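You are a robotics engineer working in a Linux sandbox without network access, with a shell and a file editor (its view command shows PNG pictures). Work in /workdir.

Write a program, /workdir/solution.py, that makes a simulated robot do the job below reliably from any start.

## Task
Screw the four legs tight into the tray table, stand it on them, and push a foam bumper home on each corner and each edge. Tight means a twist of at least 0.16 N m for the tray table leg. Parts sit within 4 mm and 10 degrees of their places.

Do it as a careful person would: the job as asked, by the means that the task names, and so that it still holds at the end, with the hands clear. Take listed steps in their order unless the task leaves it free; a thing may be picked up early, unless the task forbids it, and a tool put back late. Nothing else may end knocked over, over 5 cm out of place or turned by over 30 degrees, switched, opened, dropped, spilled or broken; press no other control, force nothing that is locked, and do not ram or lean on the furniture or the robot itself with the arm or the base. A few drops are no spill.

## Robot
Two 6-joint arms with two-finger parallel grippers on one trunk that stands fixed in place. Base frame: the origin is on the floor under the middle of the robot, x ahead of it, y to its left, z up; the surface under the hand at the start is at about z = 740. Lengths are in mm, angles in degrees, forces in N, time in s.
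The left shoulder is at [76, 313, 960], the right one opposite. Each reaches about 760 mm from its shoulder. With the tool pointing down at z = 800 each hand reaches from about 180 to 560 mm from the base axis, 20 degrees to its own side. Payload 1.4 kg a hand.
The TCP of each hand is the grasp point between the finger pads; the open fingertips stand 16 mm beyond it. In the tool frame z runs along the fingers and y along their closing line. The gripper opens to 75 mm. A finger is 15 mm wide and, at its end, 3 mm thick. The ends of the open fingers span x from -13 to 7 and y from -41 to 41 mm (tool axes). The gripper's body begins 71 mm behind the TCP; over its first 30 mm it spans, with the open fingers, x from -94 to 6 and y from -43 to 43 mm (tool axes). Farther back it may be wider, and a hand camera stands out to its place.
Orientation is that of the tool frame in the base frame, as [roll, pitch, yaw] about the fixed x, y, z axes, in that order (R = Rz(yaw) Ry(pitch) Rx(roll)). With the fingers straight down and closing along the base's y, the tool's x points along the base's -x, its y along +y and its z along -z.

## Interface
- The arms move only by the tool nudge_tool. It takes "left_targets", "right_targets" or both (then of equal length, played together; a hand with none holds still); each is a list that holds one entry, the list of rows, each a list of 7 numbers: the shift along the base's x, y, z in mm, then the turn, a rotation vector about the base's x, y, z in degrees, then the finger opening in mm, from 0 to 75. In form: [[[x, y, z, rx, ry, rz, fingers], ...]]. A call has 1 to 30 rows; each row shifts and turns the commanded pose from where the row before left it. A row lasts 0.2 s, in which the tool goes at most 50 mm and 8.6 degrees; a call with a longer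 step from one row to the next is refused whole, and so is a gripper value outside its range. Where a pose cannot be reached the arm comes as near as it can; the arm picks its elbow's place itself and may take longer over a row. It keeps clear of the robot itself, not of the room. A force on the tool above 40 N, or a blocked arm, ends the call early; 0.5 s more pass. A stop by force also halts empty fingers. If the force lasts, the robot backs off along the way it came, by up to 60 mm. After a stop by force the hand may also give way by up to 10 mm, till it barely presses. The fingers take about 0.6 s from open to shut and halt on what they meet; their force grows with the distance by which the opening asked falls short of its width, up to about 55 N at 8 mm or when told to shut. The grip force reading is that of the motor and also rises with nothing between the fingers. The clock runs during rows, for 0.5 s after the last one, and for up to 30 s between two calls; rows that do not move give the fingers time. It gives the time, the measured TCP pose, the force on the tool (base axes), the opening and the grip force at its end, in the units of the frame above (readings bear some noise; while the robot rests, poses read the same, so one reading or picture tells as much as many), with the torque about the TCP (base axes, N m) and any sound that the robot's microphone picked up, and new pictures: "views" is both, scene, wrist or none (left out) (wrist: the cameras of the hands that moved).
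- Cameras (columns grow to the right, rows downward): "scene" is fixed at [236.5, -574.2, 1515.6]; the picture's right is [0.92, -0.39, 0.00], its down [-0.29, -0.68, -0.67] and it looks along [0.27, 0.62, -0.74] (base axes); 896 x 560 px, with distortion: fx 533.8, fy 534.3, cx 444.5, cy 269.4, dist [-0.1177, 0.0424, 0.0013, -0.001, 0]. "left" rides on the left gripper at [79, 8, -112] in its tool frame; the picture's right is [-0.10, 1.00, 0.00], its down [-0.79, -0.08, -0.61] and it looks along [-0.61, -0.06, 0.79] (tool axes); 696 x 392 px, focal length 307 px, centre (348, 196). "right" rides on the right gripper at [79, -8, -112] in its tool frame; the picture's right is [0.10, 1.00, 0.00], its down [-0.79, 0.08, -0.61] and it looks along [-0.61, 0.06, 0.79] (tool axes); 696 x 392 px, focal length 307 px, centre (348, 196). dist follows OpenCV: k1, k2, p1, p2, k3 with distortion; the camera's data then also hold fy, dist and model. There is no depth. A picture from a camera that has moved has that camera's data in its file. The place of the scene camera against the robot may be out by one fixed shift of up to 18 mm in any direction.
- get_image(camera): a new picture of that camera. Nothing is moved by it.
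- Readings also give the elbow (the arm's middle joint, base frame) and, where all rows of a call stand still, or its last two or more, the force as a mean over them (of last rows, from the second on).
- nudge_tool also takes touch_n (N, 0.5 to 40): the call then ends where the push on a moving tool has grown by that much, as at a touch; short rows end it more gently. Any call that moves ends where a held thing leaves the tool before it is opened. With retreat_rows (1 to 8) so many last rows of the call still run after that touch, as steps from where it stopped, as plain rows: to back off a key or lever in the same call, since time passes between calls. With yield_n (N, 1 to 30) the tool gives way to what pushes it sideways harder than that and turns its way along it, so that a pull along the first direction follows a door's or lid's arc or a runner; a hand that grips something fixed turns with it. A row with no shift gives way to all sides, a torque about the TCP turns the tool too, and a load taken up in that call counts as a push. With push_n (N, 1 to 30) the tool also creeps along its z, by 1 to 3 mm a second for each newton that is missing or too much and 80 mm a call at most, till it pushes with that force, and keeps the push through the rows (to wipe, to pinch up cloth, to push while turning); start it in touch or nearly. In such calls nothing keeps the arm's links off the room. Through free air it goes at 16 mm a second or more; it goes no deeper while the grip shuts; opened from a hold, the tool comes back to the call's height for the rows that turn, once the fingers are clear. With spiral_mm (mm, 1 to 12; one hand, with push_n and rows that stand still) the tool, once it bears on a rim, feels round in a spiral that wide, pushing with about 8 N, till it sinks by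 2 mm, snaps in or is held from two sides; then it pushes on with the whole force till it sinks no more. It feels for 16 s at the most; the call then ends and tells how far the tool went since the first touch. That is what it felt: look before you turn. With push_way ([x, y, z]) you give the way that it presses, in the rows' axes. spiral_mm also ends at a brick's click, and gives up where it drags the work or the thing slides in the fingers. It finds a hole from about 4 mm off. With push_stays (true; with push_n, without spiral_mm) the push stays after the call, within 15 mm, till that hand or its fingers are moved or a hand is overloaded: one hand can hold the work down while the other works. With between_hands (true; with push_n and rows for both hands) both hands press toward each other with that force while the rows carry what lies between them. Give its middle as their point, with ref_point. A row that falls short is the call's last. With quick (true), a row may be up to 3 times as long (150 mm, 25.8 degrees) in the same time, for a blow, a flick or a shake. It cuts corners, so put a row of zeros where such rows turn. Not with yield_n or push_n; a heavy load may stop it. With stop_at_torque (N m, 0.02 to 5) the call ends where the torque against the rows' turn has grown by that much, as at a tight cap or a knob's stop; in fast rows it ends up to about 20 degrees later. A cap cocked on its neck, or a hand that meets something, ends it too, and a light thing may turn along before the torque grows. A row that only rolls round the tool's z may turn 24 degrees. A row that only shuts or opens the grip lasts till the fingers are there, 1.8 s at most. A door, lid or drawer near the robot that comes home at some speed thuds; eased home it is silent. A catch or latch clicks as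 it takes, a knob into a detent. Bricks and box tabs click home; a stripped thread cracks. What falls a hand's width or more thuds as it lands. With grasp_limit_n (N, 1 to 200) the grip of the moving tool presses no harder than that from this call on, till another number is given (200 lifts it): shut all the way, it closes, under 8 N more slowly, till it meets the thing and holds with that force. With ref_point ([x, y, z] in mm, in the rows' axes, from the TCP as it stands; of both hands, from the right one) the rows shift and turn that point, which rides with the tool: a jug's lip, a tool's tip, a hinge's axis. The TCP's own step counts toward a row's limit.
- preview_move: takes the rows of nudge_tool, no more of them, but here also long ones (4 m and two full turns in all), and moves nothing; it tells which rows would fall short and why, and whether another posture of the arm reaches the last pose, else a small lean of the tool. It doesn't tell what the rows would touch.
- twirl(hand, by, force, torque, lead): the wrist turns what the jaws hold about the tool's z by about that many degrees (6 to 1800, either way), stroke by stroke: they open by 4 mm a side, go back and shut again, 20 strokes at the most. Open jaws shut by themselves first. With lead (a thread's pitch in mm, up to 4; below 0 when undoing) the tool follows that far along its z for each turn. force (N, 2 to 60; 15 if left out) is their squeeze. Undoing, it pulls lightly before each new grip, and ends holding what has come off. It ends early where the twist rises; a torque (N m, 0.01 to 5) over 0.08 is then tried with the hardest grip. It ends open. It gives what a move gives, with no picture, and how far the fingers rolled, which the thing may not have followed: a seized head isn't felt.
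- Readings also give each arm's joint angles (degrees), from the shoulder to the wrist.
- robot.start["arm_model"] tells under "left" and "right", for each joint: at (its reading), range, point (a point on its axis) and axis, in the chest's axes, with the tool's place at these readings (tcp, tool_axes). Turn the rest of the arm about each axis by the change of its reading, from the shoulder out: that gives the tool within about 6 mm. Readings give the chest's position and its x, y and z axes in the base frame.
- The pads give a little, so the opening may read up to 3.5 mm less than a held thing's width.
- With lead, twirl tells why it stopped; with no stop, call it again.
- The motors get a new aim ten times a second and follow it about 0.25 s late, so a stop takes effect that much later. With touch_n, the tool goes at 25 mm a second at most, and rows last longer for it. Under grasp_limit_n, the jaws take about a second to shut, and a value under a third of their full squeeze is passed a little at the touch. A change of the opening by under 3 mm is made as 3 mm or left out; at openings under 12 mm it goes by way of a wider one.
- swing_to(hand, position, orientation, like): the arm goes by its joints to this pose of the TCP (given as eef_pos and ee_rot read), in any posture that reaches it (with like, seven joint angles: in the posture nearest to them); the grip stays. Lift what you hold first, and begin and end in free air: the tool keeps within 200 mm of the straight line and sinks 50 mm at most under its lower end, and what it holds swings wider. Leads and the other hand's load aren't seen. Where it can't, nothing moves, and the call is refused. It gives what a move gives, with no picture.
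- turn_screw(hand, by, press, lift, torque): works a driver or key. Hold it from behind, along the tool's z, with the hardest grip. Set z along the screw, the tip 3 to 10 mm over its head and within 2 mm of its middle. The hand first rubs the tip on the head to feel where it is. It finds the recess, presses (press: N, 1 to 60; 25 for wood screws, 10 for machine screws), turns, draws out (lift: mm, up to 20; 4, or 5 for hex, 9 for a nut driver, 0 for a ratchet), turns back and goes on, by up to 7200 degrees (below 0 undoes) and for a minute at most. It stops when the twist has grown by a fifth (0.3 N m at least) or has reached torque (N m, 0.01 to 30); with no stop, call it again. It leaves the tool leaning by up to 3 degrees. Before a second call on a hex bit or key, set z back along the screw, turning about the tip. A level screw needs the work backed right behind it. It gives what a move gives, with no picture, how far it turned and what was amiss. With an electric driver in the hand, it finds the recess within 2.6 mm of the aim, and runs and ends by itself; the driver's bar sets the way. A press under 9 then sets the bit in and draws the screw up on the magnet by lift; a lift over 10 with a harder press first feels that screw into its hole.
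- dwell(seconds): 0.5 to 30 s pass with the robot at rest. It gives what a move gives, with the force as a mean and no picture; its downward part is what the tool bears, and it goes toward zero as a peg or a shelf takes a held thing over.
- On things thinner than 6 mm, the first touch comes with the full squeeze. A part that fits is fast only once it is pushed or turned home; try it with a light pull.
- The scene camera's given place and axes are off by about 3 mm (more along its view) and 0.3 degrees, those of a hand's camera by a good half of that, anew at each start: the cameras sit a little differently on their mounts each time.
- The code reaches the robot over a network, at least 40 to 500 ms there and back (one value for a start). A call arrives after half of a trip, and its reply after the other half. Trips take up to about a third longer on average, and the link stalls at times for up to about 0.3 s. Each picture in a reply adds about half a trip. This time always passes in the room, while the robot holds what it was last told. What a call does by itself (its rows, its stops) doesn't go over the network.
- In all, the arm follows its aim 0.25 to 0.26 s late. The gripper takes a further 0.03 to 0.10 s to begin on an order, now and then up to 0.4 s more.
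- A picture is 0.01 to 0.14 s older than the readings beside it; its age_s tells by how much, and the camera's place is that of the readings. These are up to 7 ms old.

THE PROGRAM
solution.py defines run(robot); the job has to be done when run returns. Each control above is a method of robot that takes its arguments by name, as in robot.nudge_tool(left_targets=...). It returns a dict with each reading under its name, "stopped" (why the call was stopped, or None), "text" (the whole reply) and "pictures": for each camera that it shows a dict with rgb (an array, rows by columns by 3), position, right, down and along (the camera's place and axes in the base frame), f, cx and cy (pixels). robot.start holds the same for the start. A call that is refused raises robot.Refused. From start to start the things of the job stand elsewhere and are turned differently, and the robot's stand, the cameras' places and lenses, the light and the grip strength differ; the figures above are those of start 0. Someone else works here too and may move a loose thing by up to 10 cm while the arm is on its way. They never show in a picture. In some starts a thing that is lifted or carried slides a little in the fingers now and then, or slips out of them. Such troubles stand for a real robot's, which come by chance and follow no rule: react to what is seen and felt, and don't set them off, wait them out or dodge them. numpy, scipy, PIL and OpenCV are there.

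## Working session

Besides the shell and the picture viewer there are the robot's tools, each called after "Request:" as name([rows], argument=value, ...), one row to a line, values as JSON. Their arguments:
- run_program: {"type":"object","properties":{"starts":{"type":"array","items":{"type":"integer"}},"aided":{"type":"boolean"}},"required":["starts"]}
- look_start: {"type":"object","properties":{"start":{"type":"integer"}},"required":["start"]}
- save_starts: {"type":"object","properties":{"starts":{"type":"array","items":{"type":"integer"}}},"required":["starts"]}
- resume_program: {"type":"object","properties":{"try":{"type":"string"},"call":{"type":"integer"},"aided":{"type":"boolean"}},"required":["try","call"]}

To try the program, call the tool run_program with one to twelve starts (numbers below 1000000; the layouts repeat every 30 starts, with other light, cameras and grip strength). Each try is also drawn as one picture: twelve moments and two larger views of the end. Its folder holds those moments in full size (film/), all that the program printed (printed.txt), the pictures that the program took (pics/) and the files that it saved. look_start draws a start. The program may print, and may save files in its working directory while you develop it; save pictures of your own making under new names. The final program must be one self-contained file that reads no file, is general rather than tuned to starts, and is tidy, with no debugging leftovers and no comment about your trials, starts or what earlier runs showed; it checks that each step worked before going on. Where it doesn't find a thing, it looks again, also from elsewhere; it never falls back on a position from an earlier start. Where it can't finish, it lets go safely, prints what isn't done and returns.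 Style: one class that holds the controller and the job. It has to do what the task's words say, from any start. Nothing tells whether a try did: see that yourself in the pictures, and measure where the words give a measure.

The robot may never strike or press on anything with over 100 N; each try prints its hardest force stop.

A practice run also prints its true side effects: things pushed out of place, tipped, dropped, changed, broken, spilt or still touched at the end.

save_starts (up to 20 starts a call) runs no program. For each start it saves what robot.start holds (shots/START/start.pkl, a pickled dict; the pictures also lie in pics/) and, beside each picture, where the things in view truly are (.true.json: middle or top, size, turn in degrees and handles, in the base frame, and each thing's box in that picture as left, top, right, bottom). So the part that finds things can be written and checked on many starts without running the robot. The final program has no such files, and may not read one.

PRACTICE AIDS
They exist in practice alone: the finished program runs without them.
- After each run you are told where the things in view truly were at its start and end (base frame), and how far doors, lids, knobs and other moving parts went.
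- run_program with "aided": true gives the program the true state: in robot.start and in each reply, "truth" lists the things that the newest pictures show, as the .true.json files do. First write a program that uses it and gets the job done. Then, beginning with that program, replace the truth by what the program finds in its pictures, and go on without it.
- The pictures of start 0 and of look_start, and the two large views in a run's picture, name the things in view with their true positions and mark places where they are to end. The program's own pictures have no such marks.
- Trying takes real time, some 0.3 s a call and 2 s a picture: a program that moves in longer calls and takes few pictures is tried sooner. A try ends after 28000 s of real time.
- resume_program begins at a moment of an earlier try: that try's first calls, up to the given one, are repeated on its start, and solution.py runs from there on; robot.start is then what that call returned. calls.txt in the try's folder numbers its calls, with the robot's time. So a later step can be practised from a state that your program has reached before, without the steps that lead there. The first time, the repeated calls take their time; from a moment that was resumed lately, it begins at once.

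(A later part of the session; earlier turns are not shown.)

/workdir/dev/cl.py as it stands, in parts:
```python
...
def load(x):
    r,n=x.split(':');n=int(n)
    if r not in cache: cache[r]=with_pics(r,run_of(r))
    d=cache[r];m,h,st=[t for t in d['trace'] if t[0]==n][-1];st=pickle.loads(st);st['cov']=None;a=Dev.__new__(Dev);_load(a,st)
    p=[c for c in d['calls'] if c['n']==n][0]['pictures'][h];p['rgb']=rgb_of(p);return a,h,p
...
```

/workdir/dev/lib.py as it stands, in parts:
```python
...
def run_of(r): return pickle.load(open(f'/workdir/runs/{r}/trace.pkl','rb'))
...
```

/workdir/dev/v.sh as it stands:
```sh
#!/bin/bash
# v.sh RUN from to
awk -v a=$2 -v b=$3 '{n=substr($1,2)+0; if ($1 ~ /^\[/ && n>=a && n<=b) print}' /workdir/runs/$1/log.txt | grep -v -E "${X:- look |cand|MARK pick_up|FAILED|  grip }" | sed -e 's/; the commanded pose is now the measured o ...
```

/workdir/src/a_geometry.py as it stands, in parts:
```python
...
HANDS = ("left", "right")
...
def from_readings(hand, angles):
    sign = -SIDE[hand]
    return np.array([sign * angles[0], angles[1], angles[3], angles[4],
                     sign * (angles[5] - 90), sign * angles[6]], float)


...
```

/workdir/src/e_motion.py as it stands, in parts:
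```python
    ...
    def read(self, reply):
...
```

View /workdir/pics/o.png

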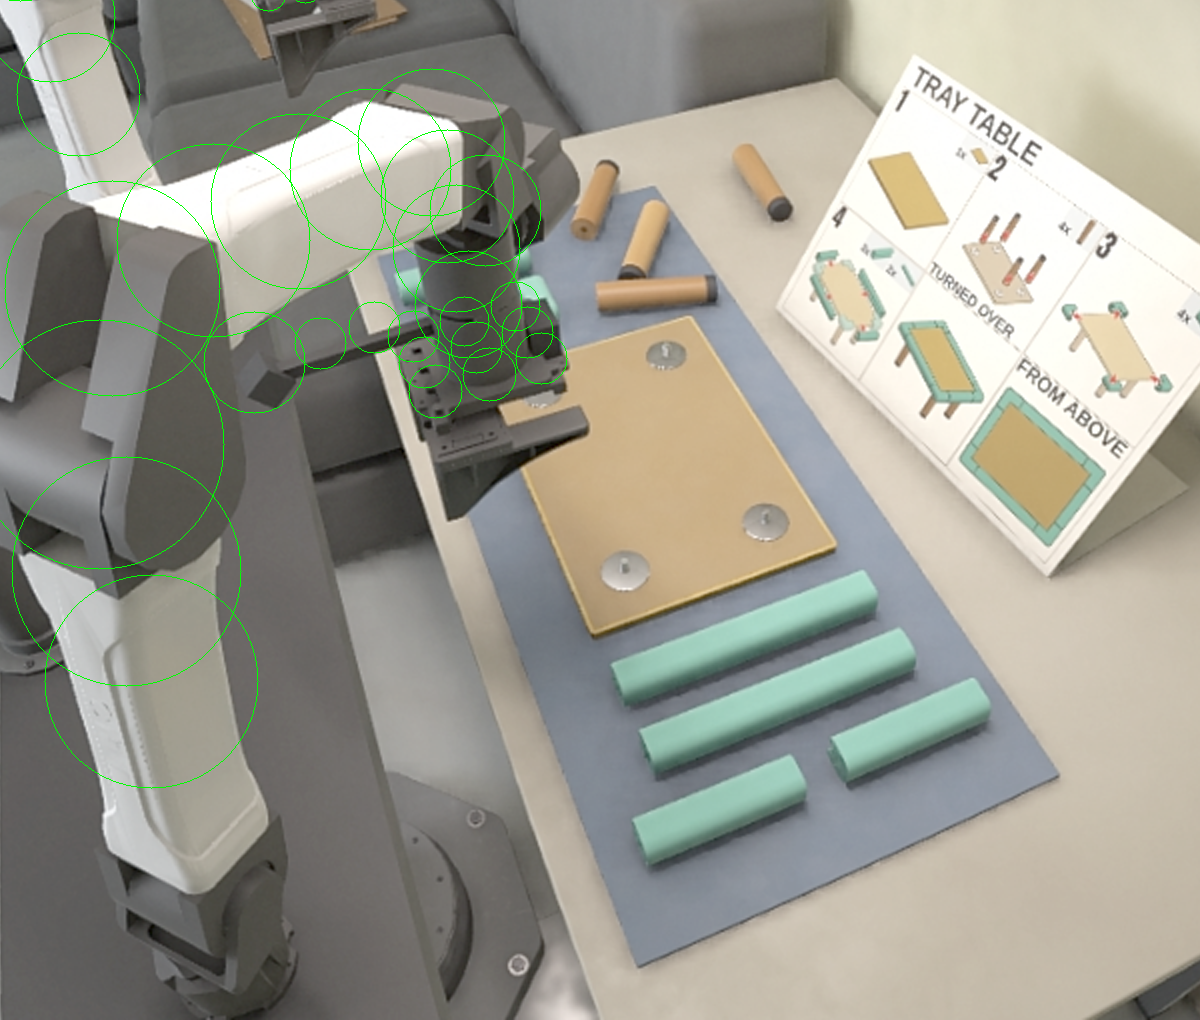

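```bash
cd /workdir; cat src/g_*.py
```

```text
    # -------------------------------------------------------------------------------------- legs

    def leg_grasps(self, name):
        """Grasps across a leg from all sides but below, in its frame, with their costs."""
        turns = spin(2, self.random.uniform(0, 360, 8000)) @ spin(1, self.random.uniform(0, 360, 8000))
        poses = self.place(name) @ turns
        turns = turns[(poses[:, 2, 2] < -0.3) & (np.abs(poses[:, 2, 1]) < 0.7)].repeat(8, 0)
        along = self.random.uniform(-52, 52, len(turns))
        grasps = shift(0, 0, along) @ turns
        depth = self.off_the_ground(name, grasps, GRASP_OPENING)
        behind = (LEG_HALF + along * np.sign(turns[:, 2, 2])) * np.abs(turns[:, 2, 2]) - depth
        costs = depth / 8 + 4 * (self.place(name) @ turns)[:, 2, 1] ** 2 + (along / 52) ** 4
        keep = (depth < 12) & (behind < 50)
        return (grasps @ shift(0, 0, -depth))[keep], costs[keep]

    def top_grasp(self, hand, name):
        """The best grasp from above on the foot of a standing leg, or None."""
        grasps = shift(0, 0, LEG_HALF - TOP_GRIP) @ pointing_down(np.arange(0, 360, 7.5))
        costs = self.feasible(hand, (self.place(name) @ grasps)[:, None] @ WITHDRAWING, 0, LEG_OPENING, [name])
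        return grasps[np.argmin(costs)] if np.isfinite(costs.min()) else None

    def stand_up(self, name, hand):
        """Stands a leg on its bored end near this hand, or lays it so that this can be done next."""
        grasps, costs = self.leg_grasps(name)
        turns = spin(2, np.arange(0, 360, 15))
        spots = self.resting_places(name, shift(0, 0, [LEG_HALF]), 28)
        distance = length((spots[:, :3, 3] - BASE[hand])[:, :2])
        spots, distance = (part[(distance > 260) & (distance < 480)] for part in (spots, distance))
        plan = self.plan_move(name, HANDS, grasps, costs + 3 * grasps[:, 2, 2] + 3, GRASP_OPENING,
                              (spots[:, None] @ turns).reshape(-1, 4, 4),
                              np.repeat(np.maximum(distance - 430, 0) / 30, len(turns)))
        if plan is None or plan.cost > 9:
            lying = self.resting_places(name, turns @ shift(0, 0, 15) @ spin(1, 90.9), 14)
            outward = (lying[:, :3, 3] - BASE["left"]) * [1, 1, 0]
            wishes = 3 * (1 + (unit(outward) * lying[:, :3, 2]).sum(1)) + np.abs(length(outward) - 430) / 60
            rolled = (lying[:, None] @ turns).reshape(-1, 4, 4)
            plan = self.plan_move(name, HANDS, grasps, costs, GRASP_OPENING, rolled,
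                                  wishes.repeat(len(turns))) or plan
        if plan is None:
            return False
        self.pick_up(plan.hand, name, plan.grasp, GRASP_OPENING, 30)
        self.set_down(plan.hand, plan.target, GRASP_OPENING)
        return True

    def rake(self, name):
        """Rolls a leg that lies out of reach toward the robot, under the flat of a finger."""
        leg, plans = self.place(name), []
        turn, lean, roll, rolled, along = grid(np.arange(-40, 41, 10), (50, 55, 60), (-90, 90),
                                               (15, 25, 35, 45, 55), (-20, 0, 20))
        for hand in HANDS:
            away = unit(np.cross(leg[:3, 2], Z))
            away *= np.sign(away @ (leg[:3, 3] - BASE[hand]))
            tips = leg[:3, 3] + np.outer(along, leg[:3, 2]) + np.outer(rolled, away) + 40 * Z
            poses = shift(*tips.T) @ pointing_down(heading(away) + turn, lean) @ spin(2, roll) @ shift(0, 0, -16)
            for _ in range(6):
                poses = shift(0, 0, -gap_to_kind("leg", inverse(leg) @ poses, 0)) @ poses
            stroke = np.outer(2 * rolled + 10, 0.09 * Z - away)
            ways = np.stack([shift(*share * stroke.T) @ shift(0, 0, up) @ poses for share, up in
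                             ((0, 30), (0, 10), (0, 0), (0, 0), (0.5, 0), (1, 0), (1.1, 25))], 1)
            costs = self.feasible(hand, ways, (turn / 25) ** 2 + np.abs(along) / 20 - rolled / 6, 0, [name])
            plans.append((costs.min(), hand, ways[np.argmin(costs)], rolled[np.argmin(costs)] * away))
        cost, hand, way, rolled = min(plans, key=lambda plan: plan[0])
        if not np.isfinite(cost):
            return False
        self.arms[hand].opening = 0.0
        self.travel(hand, self.joints_for(hand, way[0]), hold=2)
        self.look(hand)
        self.exert({hand: (way[1:], np.outer([0, 0, 1, 1, 1, 0], -2 * Z))}, 0.25, least=np.array([1, 1, 3, 1, 1, 3]))
        self.things[name].pose = shift(*-rolled) @ leg
        self.loosen(name, (12, 5, 1, 0, 0, 5))
        return True

    def stud(self, index):
        return carry(self.place("tray"), STUDS)[index]

    def over_stud(self, hand, index, height, rolls):
        """Tool poses that point down at a stud from this height, at these rolls about it."""
        stud = self.stud(index)
        return shift(*stud + height * Z) @ pointing_down(heading(stud - BASE[hand]) + rolls)

    def bore(self, name, index):
        """Where the bored end of a leg is, as seen from the foot of a stud."""
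        return (self.place(name) @ shift(0, 0, -LEG_HALF))[:3, 3] - self.stud(index)

    def set_on_stud(self, hand, name, index):
        """Takes a standing leg by its foot and taps it down on a stud till it slips over."""
        def lowered_to(height):
            poses = self.holding(hand, shift(*self.stud(index)) @ shift(0, 0, LEG_HALF + np.asarray(height)))
            turn = heading(self.stud(index) - BASE[hand]) + 70 - heading(-poses[..., :3, 0])
            return shift(*self.stud(index)) @ spin(2, turn) @ shift(*-self.stud(index)) @ poses

        self.pick_up(hand, name, self.top_grasp(hand, name), LEG_OPENING, 29)
        self.travel(hand, self.joints_for(hand, lowered_to(34)), hold=2)
        rings = [(0, 4), (1.4, 6), (2.7, 10)]
        for rings in (rings[:2], rings):
            self.check_hold(hand)
            correction, way = np.zeros(3), lowered_to([36, 36, 27, 18, 8.5])
            for spot in (radius * spin(2, 360 * i / count)[:3, 0] for radius, count in rings for i in range(count)):
                path = self.joints_for(hand, shift(*spot + correction) @ way)
                path[:, 4:], path[:2, 0] = self.arms[hand].aim[4:], path[:2, 0] + [-1.2, -0.6]
                self.drive({hand: path}, 0.22, 1, {hand: 0})
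                miss = self.bore(name, index)
                if miss[2] < 12.5:
                    self.glide(hand, shift(0, 0, 1 - miss[2]) @ self.place(hand), 0.2, 1)
                    if self.bore(name, index)[2] < 10:
                        self.seat(name, index, shift(*STUDS[index] + (LEG_HALF + 5) * Z))
                        self.things[name].turned = 0
                        return
                correction[:2] += 0.8 * np.clip(spot - miss, -6, 6)[:2]
            self.glide(hand, lowered_to(28), 0.3)
        raise RuntimeError(f"the {name} didn't find its stud")

    def seat(self, name, index, pose, spread=(0.3, 0.3, 1.5, 0.3, 0.3, 0.3)):
        """From now on a part has this pose on the tray."""
        self.put(name, self.place("tray") @ pose, np.zeros(6))
        thing = self.things[name]
        thing.pose, thing.parent, thing.seat = pose, "tray", index
        self.loosen(name, spread)

    def twist_felt(self, hand):
        return self.reply[hand + "_ft_torque"][2]

    def screw_in(self, hand, name):
        """Turns a leg down its stud, the last of it in small steps, till it bears well over the twist asked."""
        leg = self.things[name]

        def turning(first, last, height=-1.5):
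            return self.over_stud(hand, leg.seat, 2 * LEG_HALF - TOP_GRIP + 2 + height,
                                  np.linspace(first, last, int(abs(last - first) / 8) + 2)[1:])

        rolls = np.arange(110, -111, -5.0)
        rolls = rolls[slack(self.joints_for(hand, self.over_stud(hand, leg.seat, 110, rolls))) > 2]
        if len(rolls) < 18:
            raise RuntimeError(f"the {name} is out of reach")
        self.park(OTHER[hand])
        roll = wrapped(heading(-self.place(hand)[:3, 0]) - heading(self.stud(leg.seat) - BASE[hand]))
        self.clasp(hand, name, 29, 28)
        twist = 0
        for step in range(90):
            if roll - rolls[-1] < 12:
                self.glide(hand, turning(roll, rolls[0], 1), 2.2, 1, fingers=(LEG_OPENING, 0))
                roll = rolls[0]
                if abs(self.arms[hand].width - 28) > 4:
                    self.things[name].lost = leg.turned < 300
                    raise RuntimeError(f"the {hand} hand lost the {name}")
            turn = min(max(THREAD - 35 - leg.turned, 5 if twist > 0.12 else 11), roll - rolls[-1])
            leg = self.things[name]
            leg.turned, roll = leg.turned + turn, roll - turn
            self.exert({hand: (turning(roll + turn, roll), np.zeros(3))}, 2 if turn > 12 else 0.7)
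            twist = self.twist_felt(hand)
            if twist > 0.33 and turn < 12:
                self.seat(name, leg.seat, shift(*STUDS[leg.seat] + (LEG_HALF + 0.3) * Z))
                self.done.add(name)
                break
            if twist > 0.2 and turn >= 12:
                leg.turned = max(leg.turned, THREAD)
        self.release(hand, LEG_OPENING)
        self.loosen("tray", (3, 3, 0, 0, 0, 1.5))

    def reachable_studs(self, motion=np.eye(4)):
        """For each stud its nearer hand, and how far beyond that hand's reach it lies."""
        studs = carry(motion @ self.place("tray"), STUDS)
        distances = np.array([length((studs - BASE[hand])[..., :2]) for hand in HANDS])
        return distances.argmin(0), np.maximum(distances.min(0) - 462, 0)

    def next_leg_step(self):
        """Does whatever brings the legs nearer to being tight on their studs."""
        nearer, beyond = self.reachable_studs()
        for name in LEGS:
            index = self.things[name].seat
            if index is not None and name not in self.done:
                hand = HANDS[nearer[index]]
                self.reach(hand, name, self.top_grasp(hand, name), LEG_OPENING)
                return self.screw_in(hand, name)
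        taken = [self.things[name].seat for name in LEGS]
        loose = [name for name in LEGS if self.things[name].seat is None and self.is_known(name)]
        studs = sorted((index for index in range(4) if index not in taken and beyond[index] == 0),
                       key=lambda index: (-nearer[index], -self.stud(index)[0]))
        if not studs:
            return self.shift_tray()
        for index in studs:
            hand = HANDS[nearer[index]]
            for name in loose:
                if self.place(name)[2, 2] > 0.97 and self.top_grasp(hand, name) is not None:
                    self.set_on_stud(hand, name, index)
                    return self.screw_in(hand, name)
        slab = placed_spheres(self.place("tray"), SHAPES["tray"].spheres)
        loose.sort(key=lambda name: self.place(name)[0, 3] / 3 + between(self.spheres_of([name]), slab))
        for name in loose:
            self.confirm(name)
            if self.stand_up(name, HANDS[nearer[studs[0]]]):
                return None
        for name in loose:
            if self.rake(name):
                return None
        raise RuntimeError("no loose leg is within reach")

    # ------------------------------------------------------------------------ moving the whole tray

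    def table_parts(self):
        return ["tray"] + self.riders("tray")

    def plan_both_hands(self, parts, ways, costs, motions):
        """The best ways, one for each hand, on which the hands hold two parts of the table and keep apart."""
        options = []
        for hand, name in zip(HANDS, parts):
            others = [part for part in self.table_parts() if part != name]
            totals = self.feasible(hand, ways[hand], costs[hand], LEG_OPENING, [name], 3, carried=(others, motions))
            best = np.argsort(totals)[:min(24, np.isfinite(totals).sum())]
            if not len(best):
                return None
            spheres = self.spheres_at(hand, self.joints_for(hand, ways[hand][best]), LEG_OPENING)
            options.append((best, totals[best], spheres[..., 2 * len(FINGER_SPHERES):, :]))
        (left, left_costs, left_spheres), (right, right_costs, right_spheres) = options
        gaps = between(left_spheres[:, None], right_spheres[None]).min(-1)
        totals = np.where(gaps > 12, left_costs[:, None] + right_costs + 40 / np.maximum(gaps, 1), np.inf)
        i, j = np.unravel_index(np.argmin(totals), totals.shape)
        if not np.isfinite(totals[i, j]):
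            return None
        return SimpleNamespace(parts=parts, motions=motions, cost=totals[i, j],
                               ways={"left": ways["left"][left[i]], "right": ways["right"][right[j]]})

    def take_table(self, plan, squeeze):
        """Each hand grips a leg or a stud; the first two poses of its way lead in to the grasp."""
        grasps = {hand: inverse(self.place(name)) @ plan.ways[hand][1] for hand, name in zip(HANDS, plan.parts)}
        for hand, name in zip(HANDS, plan.parts):
            self.reach(hand, name, grasps[hand], LEG_OPENING, inverse(plan.ways[hand][1]) @ plan.ways[hand][0])
            self.clasp(hand, name, 29 if name in LEGS else 8, squeeze)

    def shift_tray(self):
        """Slides the tray by two legs or studs to where the free studs are in reach and it lies across."""
        tray, board = self.place("tray"), self.place("board")
        taken = [self.things[name].seat for name in LEGS]
        skew = wrapped(90 - heading(tray[:3, 0]), 180)
        turns = np.r_[skew * np.array([0, 0.33, 0.67, 1]), skew - 180 * np.sign(skew)]
        x, y, turn = grid(np.arange(max(board[0, 3] - 130, 330), 440, 15), board[1, 3] + np.arange(-120, 121, 15), turns)
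        share = np.linspace(0, 1, 7)
        motions = (shift(np.outer(x - tray[0, 3], share), np.outer(y - tray[1, 3], share), 0) @ shift(*tray[:3, 3])
                   @ spin(2, np.outer(turn, share)) @ shift(*-tray[:3, 3]))
        free = [index for index in range(4) if index not in taken]
        beyond = self.reachable_studs(shift(8, 0, 0) @ motions[:, -1])[1][:, free]
        rim = np.concatenate([block(np.linspace(-153, 153, 14), (-103, 103), [6]),
                              block((-153, 153), np.linspace(-103, 103, 10), [6])])
        rim = placed_spheres(motions[:, 1:] @ tray, np.c_[rim, np.full(len(rim), 12)])
        gaps = self.gap_from([name for name in self.things if name not in self.table_parts()], rim).min(-1)
        costs = ((beyond > 0).sum(1) * 3 + beyond.sum(1) / 20 + np.abs(wrapped(turn - skew, 180)) / 8
                 + np.maximum(12 - gaps, 0) / 4 + length(np.c_[x - tray[0, 3], y - tray[1, 3]]) / 100)
        yaw, lean = grid(np.arange(0, 360, 15), np.arange(-30, 51, 10))
        on_leg, on_stud = pointing_down(yaw, lean), pointing_down(yaw, lean) @ shift(-2, 0, -12)
        on_stud = shift(0, 0, 2.5 - tip_height(on_stud, 0)) @ on_stud
        handles = [(name, shift(*self.stud(self.things[name].seat) + (2 * LEG_HALF - TOP_GRIP) * Z) @ on_leg)
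                   for name in LEGS if name in self.done]
        handles += [("tray", shift(*self.stud(index)) @ on_stud) for index in free]
        pairs = sorted(((left, right) for left in handles for right in handles if left is not right),
                       key=lambda pair: sum(length((grasps[0, :3, 3] - BASE[hand])[:2]) ** 2
                                            for hand, (_, grasps) in zip(HANDS, pair)))[:4]
        order = np.argsort(costs)
        for goal in np.r_[order[:4], order[4:200:10]]:
            steps = np.concatenate([motions[goal, :1], motions[goal], motions[goal, -1:]])
            for pair in pairs:
                ways = {hand: steps @ grasps[:, None] for hand, (_, grasps) in zip(HANDS, pair)}
                for way in ways.values():
                    way[:, [0, -1]] = way[:, [0, -1]] @ WITHDRAWING[1]
                plan = self.plan_both_hands([name for name, _ in pair], ways,
                                            dict.fromkeys(HANDS, np.abs(lean) / 25), steps)
                if plan:
                    return self.drag(plan)
        raise RuntimeError("the tray can't be slid into reach")

    def drag(self, plan):
        """Slides the tray along with both hands, pulling as hard as its friction asks."""
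        self.take_table(plan, 10)
        motions = plan.motions[1:-1]
        tray, starts = self.place("tray"), np.array([self.place(hand)[:3, 3] for hand in HANDS])
        corners = carry(motions @ tray, block((-120, 120), (-85, 85), [0]))
        rubbing = unit(np.diff(corners, axis=0)) * TRAY_FRICTION / 4
        grips = carry(motions[1:], starts)
        span, middle = grips[:, 0] - grips[:, 1], grips.mean(1, keepdims=True)
        couple = np.cross(np.cross(corners[1:] - middle, rubbing).sum(1) * Z, span) / length(span)[:, None] ** 2
        self.exert({hand: (motions[1:] @ self.place(hand), rubbing.sum(1) / 2 + SIDE[hand] * couple)
                    for hand in HANDS}, 0.3, 2)
        self.relax(*HANDS)
        ends = np.array([self.place(hand)[:3, 3] for hand in HANDS])
        turn = spin(2, heading(ends[0] - ends[1]) - heading(starts[0] - starts[1]))
        self.things["tray"].pose = shift(*ends.mean(0)[:2], 0) @ turn @ shift(*-starts.mean(0)[:2], 0) @ tray
        self.loosen("tray", (5, 5, 0, 0, 0, 2.5))
        for hand in HANDS:
            self.release(hand, LEG_OPENING + 10)
        self.confirm("tray")
```

```bash
cd /workdir; export W=165 X=" look |cand|MARK pick_up|FAILED|  grip |settle|MARK let_go|MARK entry|MARK fit_b|MARK push|search| off | miss"; dev/v.sh 053_start9 596 640 | head -14; echo; dev/v.sh 053_start7 470 520 | head -16; echo;  dev/v.sh 053_start5 270 320 | head -12; echo; X="$X|entered" dev/v.sh 053_start3 480 700 | head -30
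```

```text
[596 1742] rim [1.7, 1.8] [ 3.4 -19.3 0.2 -0.1 0. -19. ] ('true', ([ 5.3, -19.4, 0. ]), -19, 91, [365.0, -13.0], 93.0)
[598 1751] pushed [ 0.8 -14.4 0. 1. -18. 0. ] left p [360. 190. 876.8] q [ -6.8 7.8 124.4 42.8 14.8 -103.2] lag [-0.9 0.8 0.8 -0.3 0.1 -0.5] F [-0.2, 2.9, 2.4] [-0.0
[600 1754] rim [0.1, 1.3, 0.1, 0.3, 0.1, 1.6, 0.1, 0.1, 0.1, 2.0] [ 8.5 -14.7 0.1 -0.5 1.2 -14.5] ('true', ([ 9.9, -13.7, 0. ]), -14, 91, [365.0, -13.0], 93.0)
[600 1754] pushing short bumper 1 1 left 0.9 at [74.7 -4. -5.6] [-0.6 0. -0.8] slant 0.0 q [-46. -16. 145. 22. -27. -46.] hold [367. 99. 905.]
[607 1776] rim [0.0, 0.0, 0.2] [ 8.5 -14.7 0. -0. -0. -8.5] ('true', ([ 9.9, -13.7, 0. ]), -14, 91, [365.0, -13.0], 93.0)
[610 1781] rim [1.9] [ 9. -14.3 0.3 -1.1 0.1 -14.3] ('true', ([ 9.9, -13.7, 0. ]), -14, 91, [365.0, -13.0], 93.0)
[613 1787] STOPPED stopped in row 2 (left hand): the force on the tool passed its limit at 51 N (the readings are from after the stop)
[615 1795] pushed [ 9.2 -1.9 0.2 11.5 -2.3 0.2] left p [285.1 192.2 878.1] q [-36. -28.3 154.1 14.8 -14.7 -22.5] lag [-0.1 0.6 0.6 1.1 0.7 -0.1] F [0.8, 0.0, 0.7] [0
[617 1798] rim [2.0] [ 0.9 -10.3 0. 0.1 -0.2 -13.4] ('true', ([ -0.8, -11.9, 0. ]), -12, 91, [374.0, -15.0], 90.0)
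[617 1798] pushing short bumper 1 1 left 1.7 at [ 20.5 -20.1 -6.4] [ 0. 0.3 -1. ] slant 0.0 q [ -8. 8. 124. 43. 16. -100.] hold [365. -45. 905.]
[622 1812] rim [1.9] [ -3.3 -11.4 1.2 1.1 -0.2 -12. ] ('true', ([ -0.8, -11.9, 0. ]), -12, 91, [374.0, -15.0], 90.0)
[624 1821] pushed [ 0.2 -14.4 0. 0.3 -18. 0. ] left p [353.8 176.4 872.1] q [ -8.5 9.2 124.2 42.4 16. -101.1] lag [ 0.3 -0.4 0.5 0.6 -1. -0.7] F [0.8, -0.9, 0.2] [-0
[626 1824] rim [0.0, 0.0, 0.0, 0.0, 0.0, 0.0, 0.0, 0.0, 0.0, 0.0] [ -3.3 -11.4 0. -0. -0. -12.1] ('true', ([-1.3, -0.3, 0. ]), 0, 90, [369.0, -51.0], 94.0)
[629 1832] rim [0.0, 0.0, 0.0, 0.0, 0.0, 0.0, 0.0, 0.0, 0.0] [ 0. -16. 0. -0. -0. -14.6] ('true', ([-1.3, -0.3, 0. ]), 0, 90, [369.0, -51.0], 94.0)

[479 1346] entered left p [197. -16.6 890.3] q [-64. 22.8 96.4 53.8 10.4 9.7] lag [ -0.4 1.4 -2.6 -11.9 -0.8 -0.5] F [-3.9, 10.4, 1.8] [-0.02, -0.06, -0.12] w 29.0
[481 1350] entered left p [199.3 -18.6 892.6] q [-63.4 22.6 96.6 53.9 9.9 9.7] lag [ 2.7 -0.7 0.8 -5.4 -6.4 -3.5] F [-6.3, -3.1, 4.0] [0.18, -0.09, -0.83] w 29.0
[484 1355] pushing long bumper 2 1 left 2.1 at [ 37.7 -23.5 -0.3] [ 0. 0.4 -0.9] slant 0.0 q [-82. 25. 103. 48. -20. 97.] hold [ 293. -134. 907.]
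[487 1361] rim [1.7] [ 3.9 -37.9 -0.3 -1.6 -0.4 13.9] ('true', ([ -2.4, -38. , -3. ]), 14, 95, [351.0, -35.0], 89.0)
[490 1370] pushed [14.4 -0.5 0.1 18. -0.6 0.1] left p [237.9 -77.5 914. ] q [-81. 23.7 101.1 45.3 -26. 97.7] lag [-1.8 1.8 2.6 2.7 7.6 -0.5] F [4.3, 1.0, 5.0] [-0.01
[492 1373] rim [0.2, 0.2, 0.2, 0.1, 0.1, 0.1, 0.2, 0.1, 1.8] [ 4.6 -24.3 6.3 -1. 1.8 13.1] ('true', ([ -5.7, -27. , -1. ]), 13, 92, [351.0, -35.0], 89.0)
[492 1373] pushing long bumper 2 1 left 0.9 at [-125.9 -4. -4.6] [ 0.7 -0. -0.7] slant 0.0 q [-33. -15. 147. 18. 40. 46.] hold [ 274. -104. 907.]
[497 1390] rim [0.9, 0.9, 0.9] [ 4.6 -24.3 0. 0. -0. 19.1] ('true', ([ -5.7, -27. , -1. ]), 13, 92, [351.0, -35.0], 89.0)
[500 1398] rim [1.1, 0.1, 0.1, 0.1, 0.1, 0.3, 0.1, 0.1, 0.7] [ 4.6 -24.3 0. 0. -0. 19.1] ('true', ([ -5.7, -27. , -1. ]), 13, 92, [351.0, -35.0], 89.0)
[504 1406] MARK find long bumper 2

[279 857] entered left p [417.6 272.1 891.6] q [ -4.1 13.9 109.1 39.7 -1.4 -3.7] lag [0.4 1.1 0.8 8. 1.5 0.8] F [1.3, -1.2, 0.1] [0.41, -0.33, 0.13] w 29.2
[282 861] pushing corner bumper 3 1 left 2.0 at [-6.1 -6.1 6.3] [-0.1 -0.1 -1. ] slant 0.0 q [ -4. 32. 83. 61. -6. -48.] hold [305. 94. 905.]
[284 866] rim [1.7, 1.6, 1.7] [ -2.2 -27. 0.5 0.3 -0.1 0. ] ('true', ([ -2.2, -27.4, 0. ]), 0, 91, [339.0, 84.0], -88.0)
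[286 872] pushed [ -1. -14.4 0. -12.3 -13.1 0. ] left p [455. 245.9 890.7] q [ -3.3 32.2 82.9 61.4 -1.8 -46.3] lag [ 0.3 1.1 -1.1 -0.5 -4.6 -0.9] F [5.2, 15.2, 1.6] 
[287 874] SOUND heard: snap
[289 876] pushing corner bumper 4 3 None
[289 876] pushing corner bumper 1 3 None
[289 876] fitting 3 [228.6 -93. ] None
[289 876] fitting 2 [219.6 236.9] corner bumper 4 left 2.9 at [37. 4. 5.6] [ 0. 0. -1.] q [-46. -13. 136. 58. 1. 45.] hold [332. 101. 903.]
[298 904] REFUSED swing_to it found no way there; nothing moved
[300 908] STOPPED stopped in row 4 (right hand): the arm was blocked (forearm on the other arm)
[301 909] MISHAP a move was stopped: stopped in row 4 (right hand): the arm was blocked (forearm on the other arm) ['next_bumper_step', 'fit_bumper', 'hold_table', '

[482 1336] fitting 0 [471.1 -88.1] long bumper 2 right 4.8 at [42.2 4. 6.8] [ 0.4 0. -0.9] q [ 27. 51. 51. 65. -17. -52.] hold [328. -88. 903.]
[524 1445] MISHAP the long bumper 2 didn't go onto the rim ['next_step', 'next_bumper_step', 'fit_bumper']
[528 1450] MARK set_down right
[532 1465] fitting 0 [470.7 -83.5] long bumper 2 right 3.9 at [3.2 4. 6.7] [ 0.3 0. -1. ] q [ 26. 52. 49. 71. -11. -51.] hold [363. -62. 903.]
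[542 1496] STOPPED stopped in row 15 (left hand): the arm was blocked
[543 1497] MISHAP a move was stopped: stopped in row 15 (left hand): the arm was blocked ['next_bumper_step', 'fit_bumper', 'hold_table', 'exert', 'drive']
[547 1502] MARK set_down right
[551 1517] fitting 0 [470.9 -86. ] long bumper 2 right 3.9 at [3.2 4. 6.7] [ 0.3 0. -1. ] q [ 25. 52. 50. 71. -11. -51.] hold [ 349. -119. 902.]
[593 1640] MISHAP the long bumper 2 didn't go onto the rim ['next_step', 'next_bumper_step', 'fit_bumper']
[597 1646] MARK set_down right
[601 1659] fitting 0 [ 480.6 -112.4] None
[601 1659] fitting 1 [252.8 -80.6] long bumper 1 right 3.2 at [-5. 4. 5.6] [ 0. 0. -1.] q [ 58. 13. 111. 58. -0. -43.] hold [390. -60. 904.]
[603 1663] MISHAP the long bumper 1 or the tray is not where it was ['next_step', 'next_bumper_step', 'fit_bumper', 'pick_up', 'reach']
[605 1665] MARK find long bumper 1
[636 1752] MISHAP the long bumper 1 was not found ['next_step', 'find']
[638 1754] MARK find long bumper 1
[654 1792] MARK find long bumper 2
[658 1801] fitting 0 [ 482. -122.8] None
[658 1801] fitting 1 [255.1 -84.6] None
[658 1801] plan long bumper 1 None
[658 1801] plan long bumper 2 None
[658 1801] plan long bumper 1 None
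[658 1801] plan long bumper 2 None
[658 1801] fitting 0 [395.9 59. ] None
[658 1801] fitting 1 [ 341.2 -266.4] short bumper 1 right 2.3 at [33. 4. 5.6] [-0. 0. -1.] q [ -3. 21. 101. 61. 0. 21.] hold [349. -45. 905.]
[675 1846] pushing short bumper 1 1 right 1.7 at [-15.5 -20.1 -6.4] [ 0. 0.3 -1. ] slant 0.0 q [-14. 6. 127. 51. -15. 82.] hold [351. -40. 907.]
[678 1853] rim [2.0] [ 2.2 -24.5 0.6 0.4 0.7 -18.4] ('true', ([ 4.1, -24.7, -1. ]), -18, 92, [364.0, -104.0], -100.0)
[680 1862] pushed [ 2.5 14.2 -0. 3.1 17.7 -0. ] right p [ 317.2 -287.2 877.2] q [-15.5 6. 127.2 51.9 -14.2 81.3] lag [ 0.4 0.8 0.8 -1.4 -0.1 -0.3] F [-1.0, -1.5, 1.8
[682 1864] rim [0.4, 0.1, 0.2, 1.9] [ 5.2 -13.7 3.3 0.1 -0.3 -13.6] ('true', ([ 2.4, -13.5, 0. ]), -14, 91, [365.0, -104.0], -99.0)
[682 1864] pushing short bumper 1 1 right 1.0 at [71. -4. -6.4] [-0. 0. -1.] slant 0.0 q [ 2. 32. 88. 63. 0. 8.] hold [ 353. -189. 903.]
```

```bash
cd /workdir; cat > dev/tr2.py <<'E'
exec(open('/workdir/dev/lib.py').read())
np.set_printoptions(precision=0,suppress=True,linewidth=220)
d=run_of(sys.argv[1])
for c in d['calls']:
    if int(sys.argv[2])<=c['n']<=int(sys.argv[3]):
        k=c['call'][1];s=''
        for h in HANDS:
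            mv=h+'_targets' in k or k.get('hand')==h
            s+=f" {h[0].upper() if mv else h[0]}{len(k[h+'_targets'][0]) if h+'_targets' in k else ''} p{np.array(c[h+'_eef_pos'])} q{from_readings(h,c[h+'_joint angles'])} F{np.array(c[h+'_ft_force'])}"
        ex=[l[:100] for l in c['text'].split('\n') if any(w in l for w in('reach','leant','stopped in','heard'))]
        print(c['n'],c['call'][0][:5],' '.join(s.split()),*ex)
E
python3 dev/tr2.py 053_start9 617 625; python3 dev/tr2.py 053_start2 489 502;
```

```text
617 nudge L1 p[264. 178. 913.] q[-38. -34. 151. 25. -16. -24.] F[ 0. 0. -1.] r p[372. 96. 926.] q[ 43. 38. 72. 47. -15. 51.] F[-0. -1. -0.]
618 nudge L21 p[358. 198. 912.] q[ -3. 12. 112. 57. 16. -82.] F[-0. 0. 0.] r p[373. 96. 927.] q[ 43. 38. 72. 47. -15. 51.] F[-1. -1. -1.]
619 nudge l p[358. 198. 912.] q[ -3. 12. 112. 57. 16. -82.] F[0. 0. 1.] R8 p[ 397. 128. 1046.] q[ 42. 34. 60. 46. -22. 53.] F[-0. -0. -2.]
620 nudge l p[358. 198. 912.] q[ -3. 12. 112. 57. 16. -82.] F[-0. 1. 1.] R6 p[ 386. -22. 1018.] q[ 27. 14. 90. 46. -26. 45.] F[1. 2. 0.]
621 nudge l p[358. 198. 912.] q[ -3. 12. 112. 57. 16. -82.] F[0. 1. 1.] R11 p[368. -38. 943.] q[ 28. 18. 98. 44. -20. 43.] F[-1. -1. 1.]
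622 nudge L1 p[358. 197. 912.] q[ -3. 12. 112. 57. 16. -82.] F[1. 1. 1.] r p[368. -38. 942.] q[ 28. 18. 98. 44. -20. 43.] F[ 0. -0. 1.]
623 nudge L7 p[362. 194. 878.] q[ -3. 15. 116. 48. 16. -83.] F[ 0. 0. -0.] r p[367. -38. 942.] q[ 28. 18. 98. 44. -20. 43.] F[-0. 0. 2.]
624 nudge L28 p[350. 168. 875.] q[ -8. 9. 124. 42. 16. -101.] F[ 1. -1. 0.] R28 p[371. -22. 966.] q[ 29. 16. 96. 43. -21. 46.] F[-0. 0. -1.]
625 nudge L5 p[350. 179. 901.] q[ -6. 6. 121. 49. 16. -99.] F[-0. -1. -1.] r p[371. -22. 966.] q[ 29. 16. 96. 43. -21. 46.] F[ 0. 1. -2.]
489 nudge L1 p[489. -4. 874.] q[-28. 74. 12. 85. 10. -51.] F[ 2. -1. -2.] r p[425. -60. 916.] q[ 24. 19. 104. 24. -24. 10.] F[ 0. 0. -1.]
490 nudge L7 p[501. -42. 918.] q[-34. 74. 2. 81. 6. -33.] F[ 0. -0. -1.] r p[425. -60. 917.] q[ 24. 19. 104. 24. -24. 10.] F[-0. 0. -1.]
491 nudge l p[502. -41. 920.] q[-34. 74. 2. 81. 5. -33.] F[ 0. -1. 0.] R8 p[ 463. -49. 1019.] q[ 20. 13. 98. 19. -32. 13.] F[-0. -0. -2.]
492 nudge L15 p[ 232. 420. 1055.] q[ 35. -16. 100. 80. 0. -0.] F[ 1. -0. -0.] r p[ 463. -49. 1020.] q[ 20. 13. 98. 19. -32. 13.] F[-0. 0. -1.]
493 nudge l p[ 232. 420. 1054.] q[ 35. -16. 100. 80. 0. -0.] F[1. 1. 1.] R6 p[ 395. -51. 1006.] q[ 35. -10. 131. -5. 4. 35.] F[2. 0. 0.]
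494 nudge l p[ 231. 420. 1054.] q[ 35. -16. 100. 80. 0. -0.] F[ 1. -0. 1.] R15 p[353. -76. 914.] q[ 36. -5. 135. 5. 5. 35.] F[2. 2. 2.]
495 nudge L1 p[ 231. 420. 1054.] q[ 35. -16. 100. 80. -0. -0.] F[1. 0. 1.] r p[353. -76. 914.] q[ 36. -5. 135. 5. 5. 35.] F[3. 2. 3.]
496 nudge L14 p[457. 34. 951.] q[-32. 40. 57. 64. 2. -17.] F[-3. 1. -2.] r p[353. -76. 914.] q[ 36. -5. 135. 5. 5. 35.] F[2. 2. 4.]
497 nudge L1 p[457. 34. 951.] q[-32. 40. 57. 64. 2. -17.] F[-3. 2. -1.] r p[353. -76. 914.] q[ 36. -5. 135. 5. 5. 35.] F[2. 1. 3.]
498 nudge L1 p[457. 33. 951.] q[-32. 40. 57. 64. 2. -17.] F[-3. 1. -1.] r p[353. -76. 914.] q[ 36. -5. 135. 5. 5. 35.] F[2. 1. 3.]
499 nudge L7 p[494. -35. 921.] q[-34. 52. 45. 58. 4. -33.] F[-2. 1. -1.] r p[353. -76. 914.] q[ 36. -5. 135. 5. 5. 35.] F[3. 1. 3.]
500 nudge L6 p[496. -37. 886.] q[-34. 53. 52. 51. 4. -33.] F[ 0. -1. 1.] r p[353. -76. 914.] q[ 36. -5. 135. 5. 5. 35.] F[2. 1. 4.]
501 nudge L28 p[488. -40. 892.] q[-34. 54. 47. 56. 7. -33.] F[-2. 1. -1.] R28 p[341. -85. 921.] q[ 38. -8. 134. 11. 7. 28.] F[ 0. -1. 1.]
502 nudge L7 p[496. -39. 919.] q[-33. 60. 31. 67. 8. -32.] F[-3. 2. -1.] r p[341. -84. 922.] q[ 38. -8. 134. 11. 7. 28.] F[ 0. -1. -0.]
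```

```bash
cd /workdir; cat dev/ov.py | head -30; python3 dev/ov.py 053_start1 474 477 483 s=1
```

```text
"""ov.py RUN n1 n2 ... [s=scale] [c=x0,y0,x1,y1] [k=columns]"""
exec(open('/workdir/dev/lib.py').read())
r=sys.argv[1];d=with_pics(r,run_of(r));opt=dict(x.split('=') for x in sys.argv[2:] if '=' in x);ims=[];sc=int(opt.get('s',1))
for n in [int(x) for x in sys.argv[2:] if '=' not in x]:
    for m,h,st in {(m,h):(m,h,st) for m,h,st in d["trace"]}.values():
        if m!=n: continue
        st=pickle.loads(st);st['cov']=None;a=Dev.__new__(Dev);_load(a,st);p=[c for c in d['calls'] if c['n']==n][0]['pictures'][h];p['rgb']=rgb_of(p)
        im=overlay(a,a.view_of(h,p),p['rgb'],sc) if 'raw' not in opt else cv2.resize(p['rgb'][...,::-1],None,fx=sc,fy=sc,interpolation=cv2.INTER_CUBIC)
        if 'c' in opt: x0,y0,x1,y1=[int(v)*sc for v in opt['c'].split(',')];im=im[y0:y1,x0:x1].copy()
        cv2.putText(im,f'{n}{h[0]}',(5,20),0,.7,(255,255,255),2);ims.append(im)
k=int(opt.get('k',2));ims+=[0*ims[0]]*(-len(ims)%k)
cv2.imwrite('pics/o.png',np.vstack([np.hstack(ims[i:i+k]) for i in range(0,len(ims),k)]))
```

View /workdir/pics/o.png

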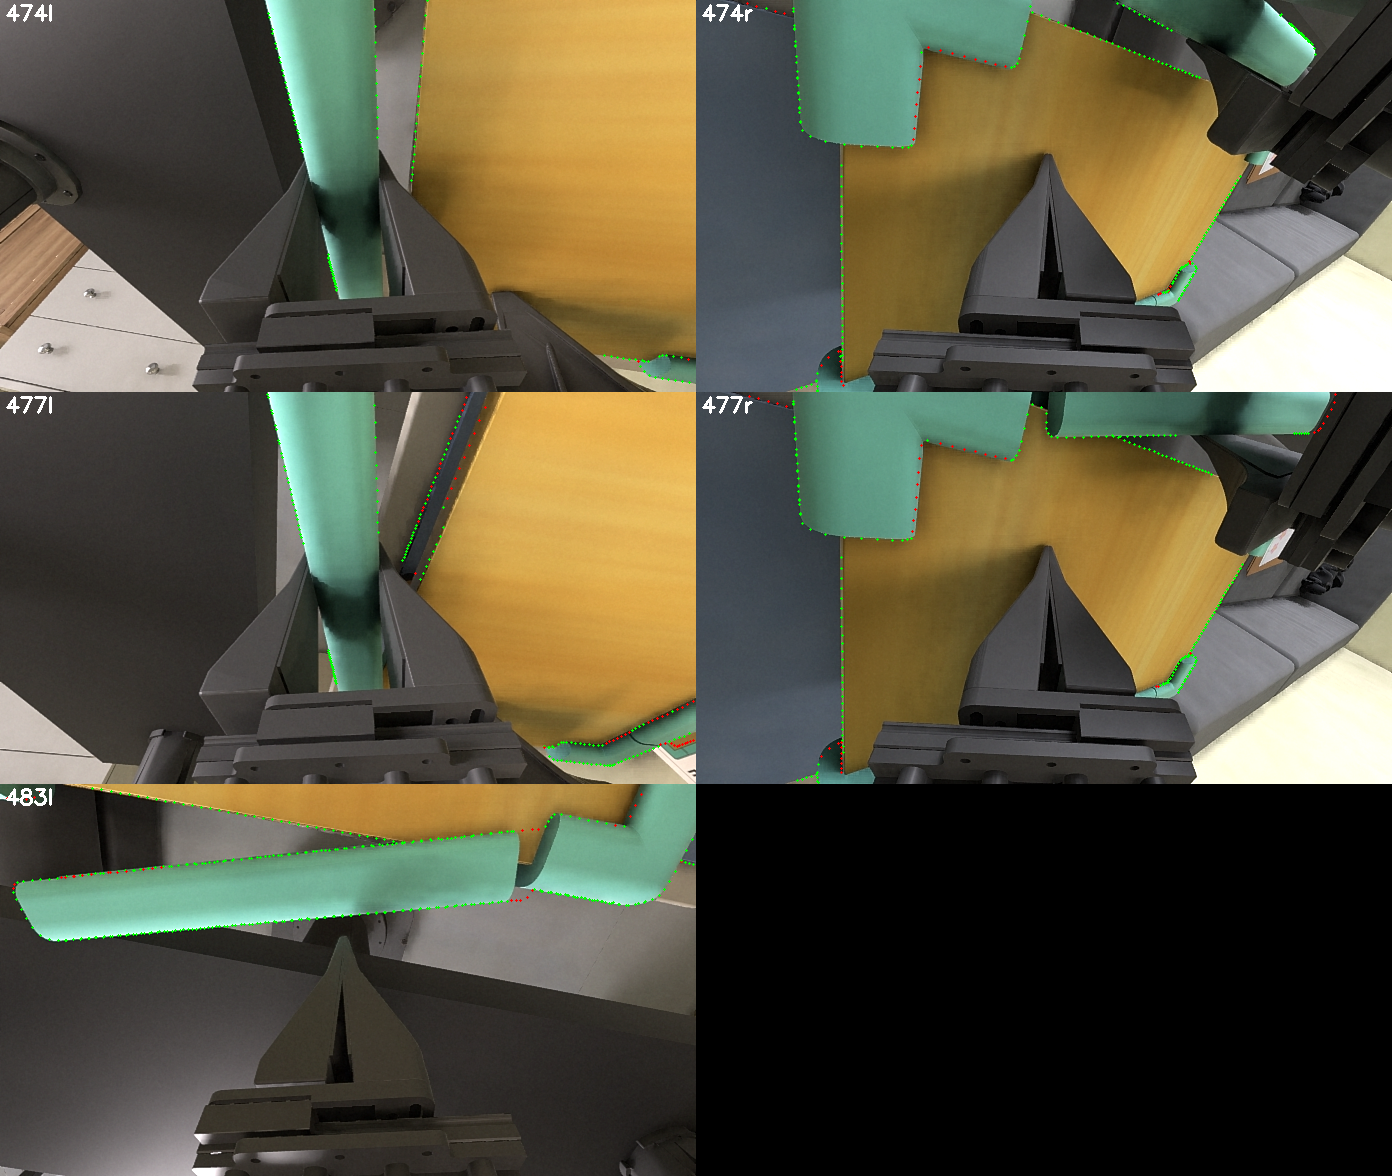

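```bash
cd /workdir; python3 - <<'E'
import json,glob,collections
S=collections.defaultdict(set)
for f in glob.glob('shots/*/pics/*scene*.true.json'):
    T=json.load(open(f))
    T=T if isinstance(T,list) else T.get('things',T)
    for t in T: S[t['name']].add(tuple(t.get('size',[])))
for k,v in S.items(): print(k,list(v)[:6])
E
python3 dev/ov.py 053_start1 483 487 490 s=2 c=0,0,696,200 k=1
```

```text
tray table top [(330.0, 230.0, 28.0)]
tray table leg [(32.0, 32.0, 130.0)]
corner bumper [(85.0, 33.0, 60.0)]
long edge bumper [(226.0, 33.0, 30.0)]
short edge bumper [(126.0, 33.0, 30.0)]
work board [(840.0, 350.0, 6.0)]
tray table leaflet [(420.0, 193.0, 265.0)]
```

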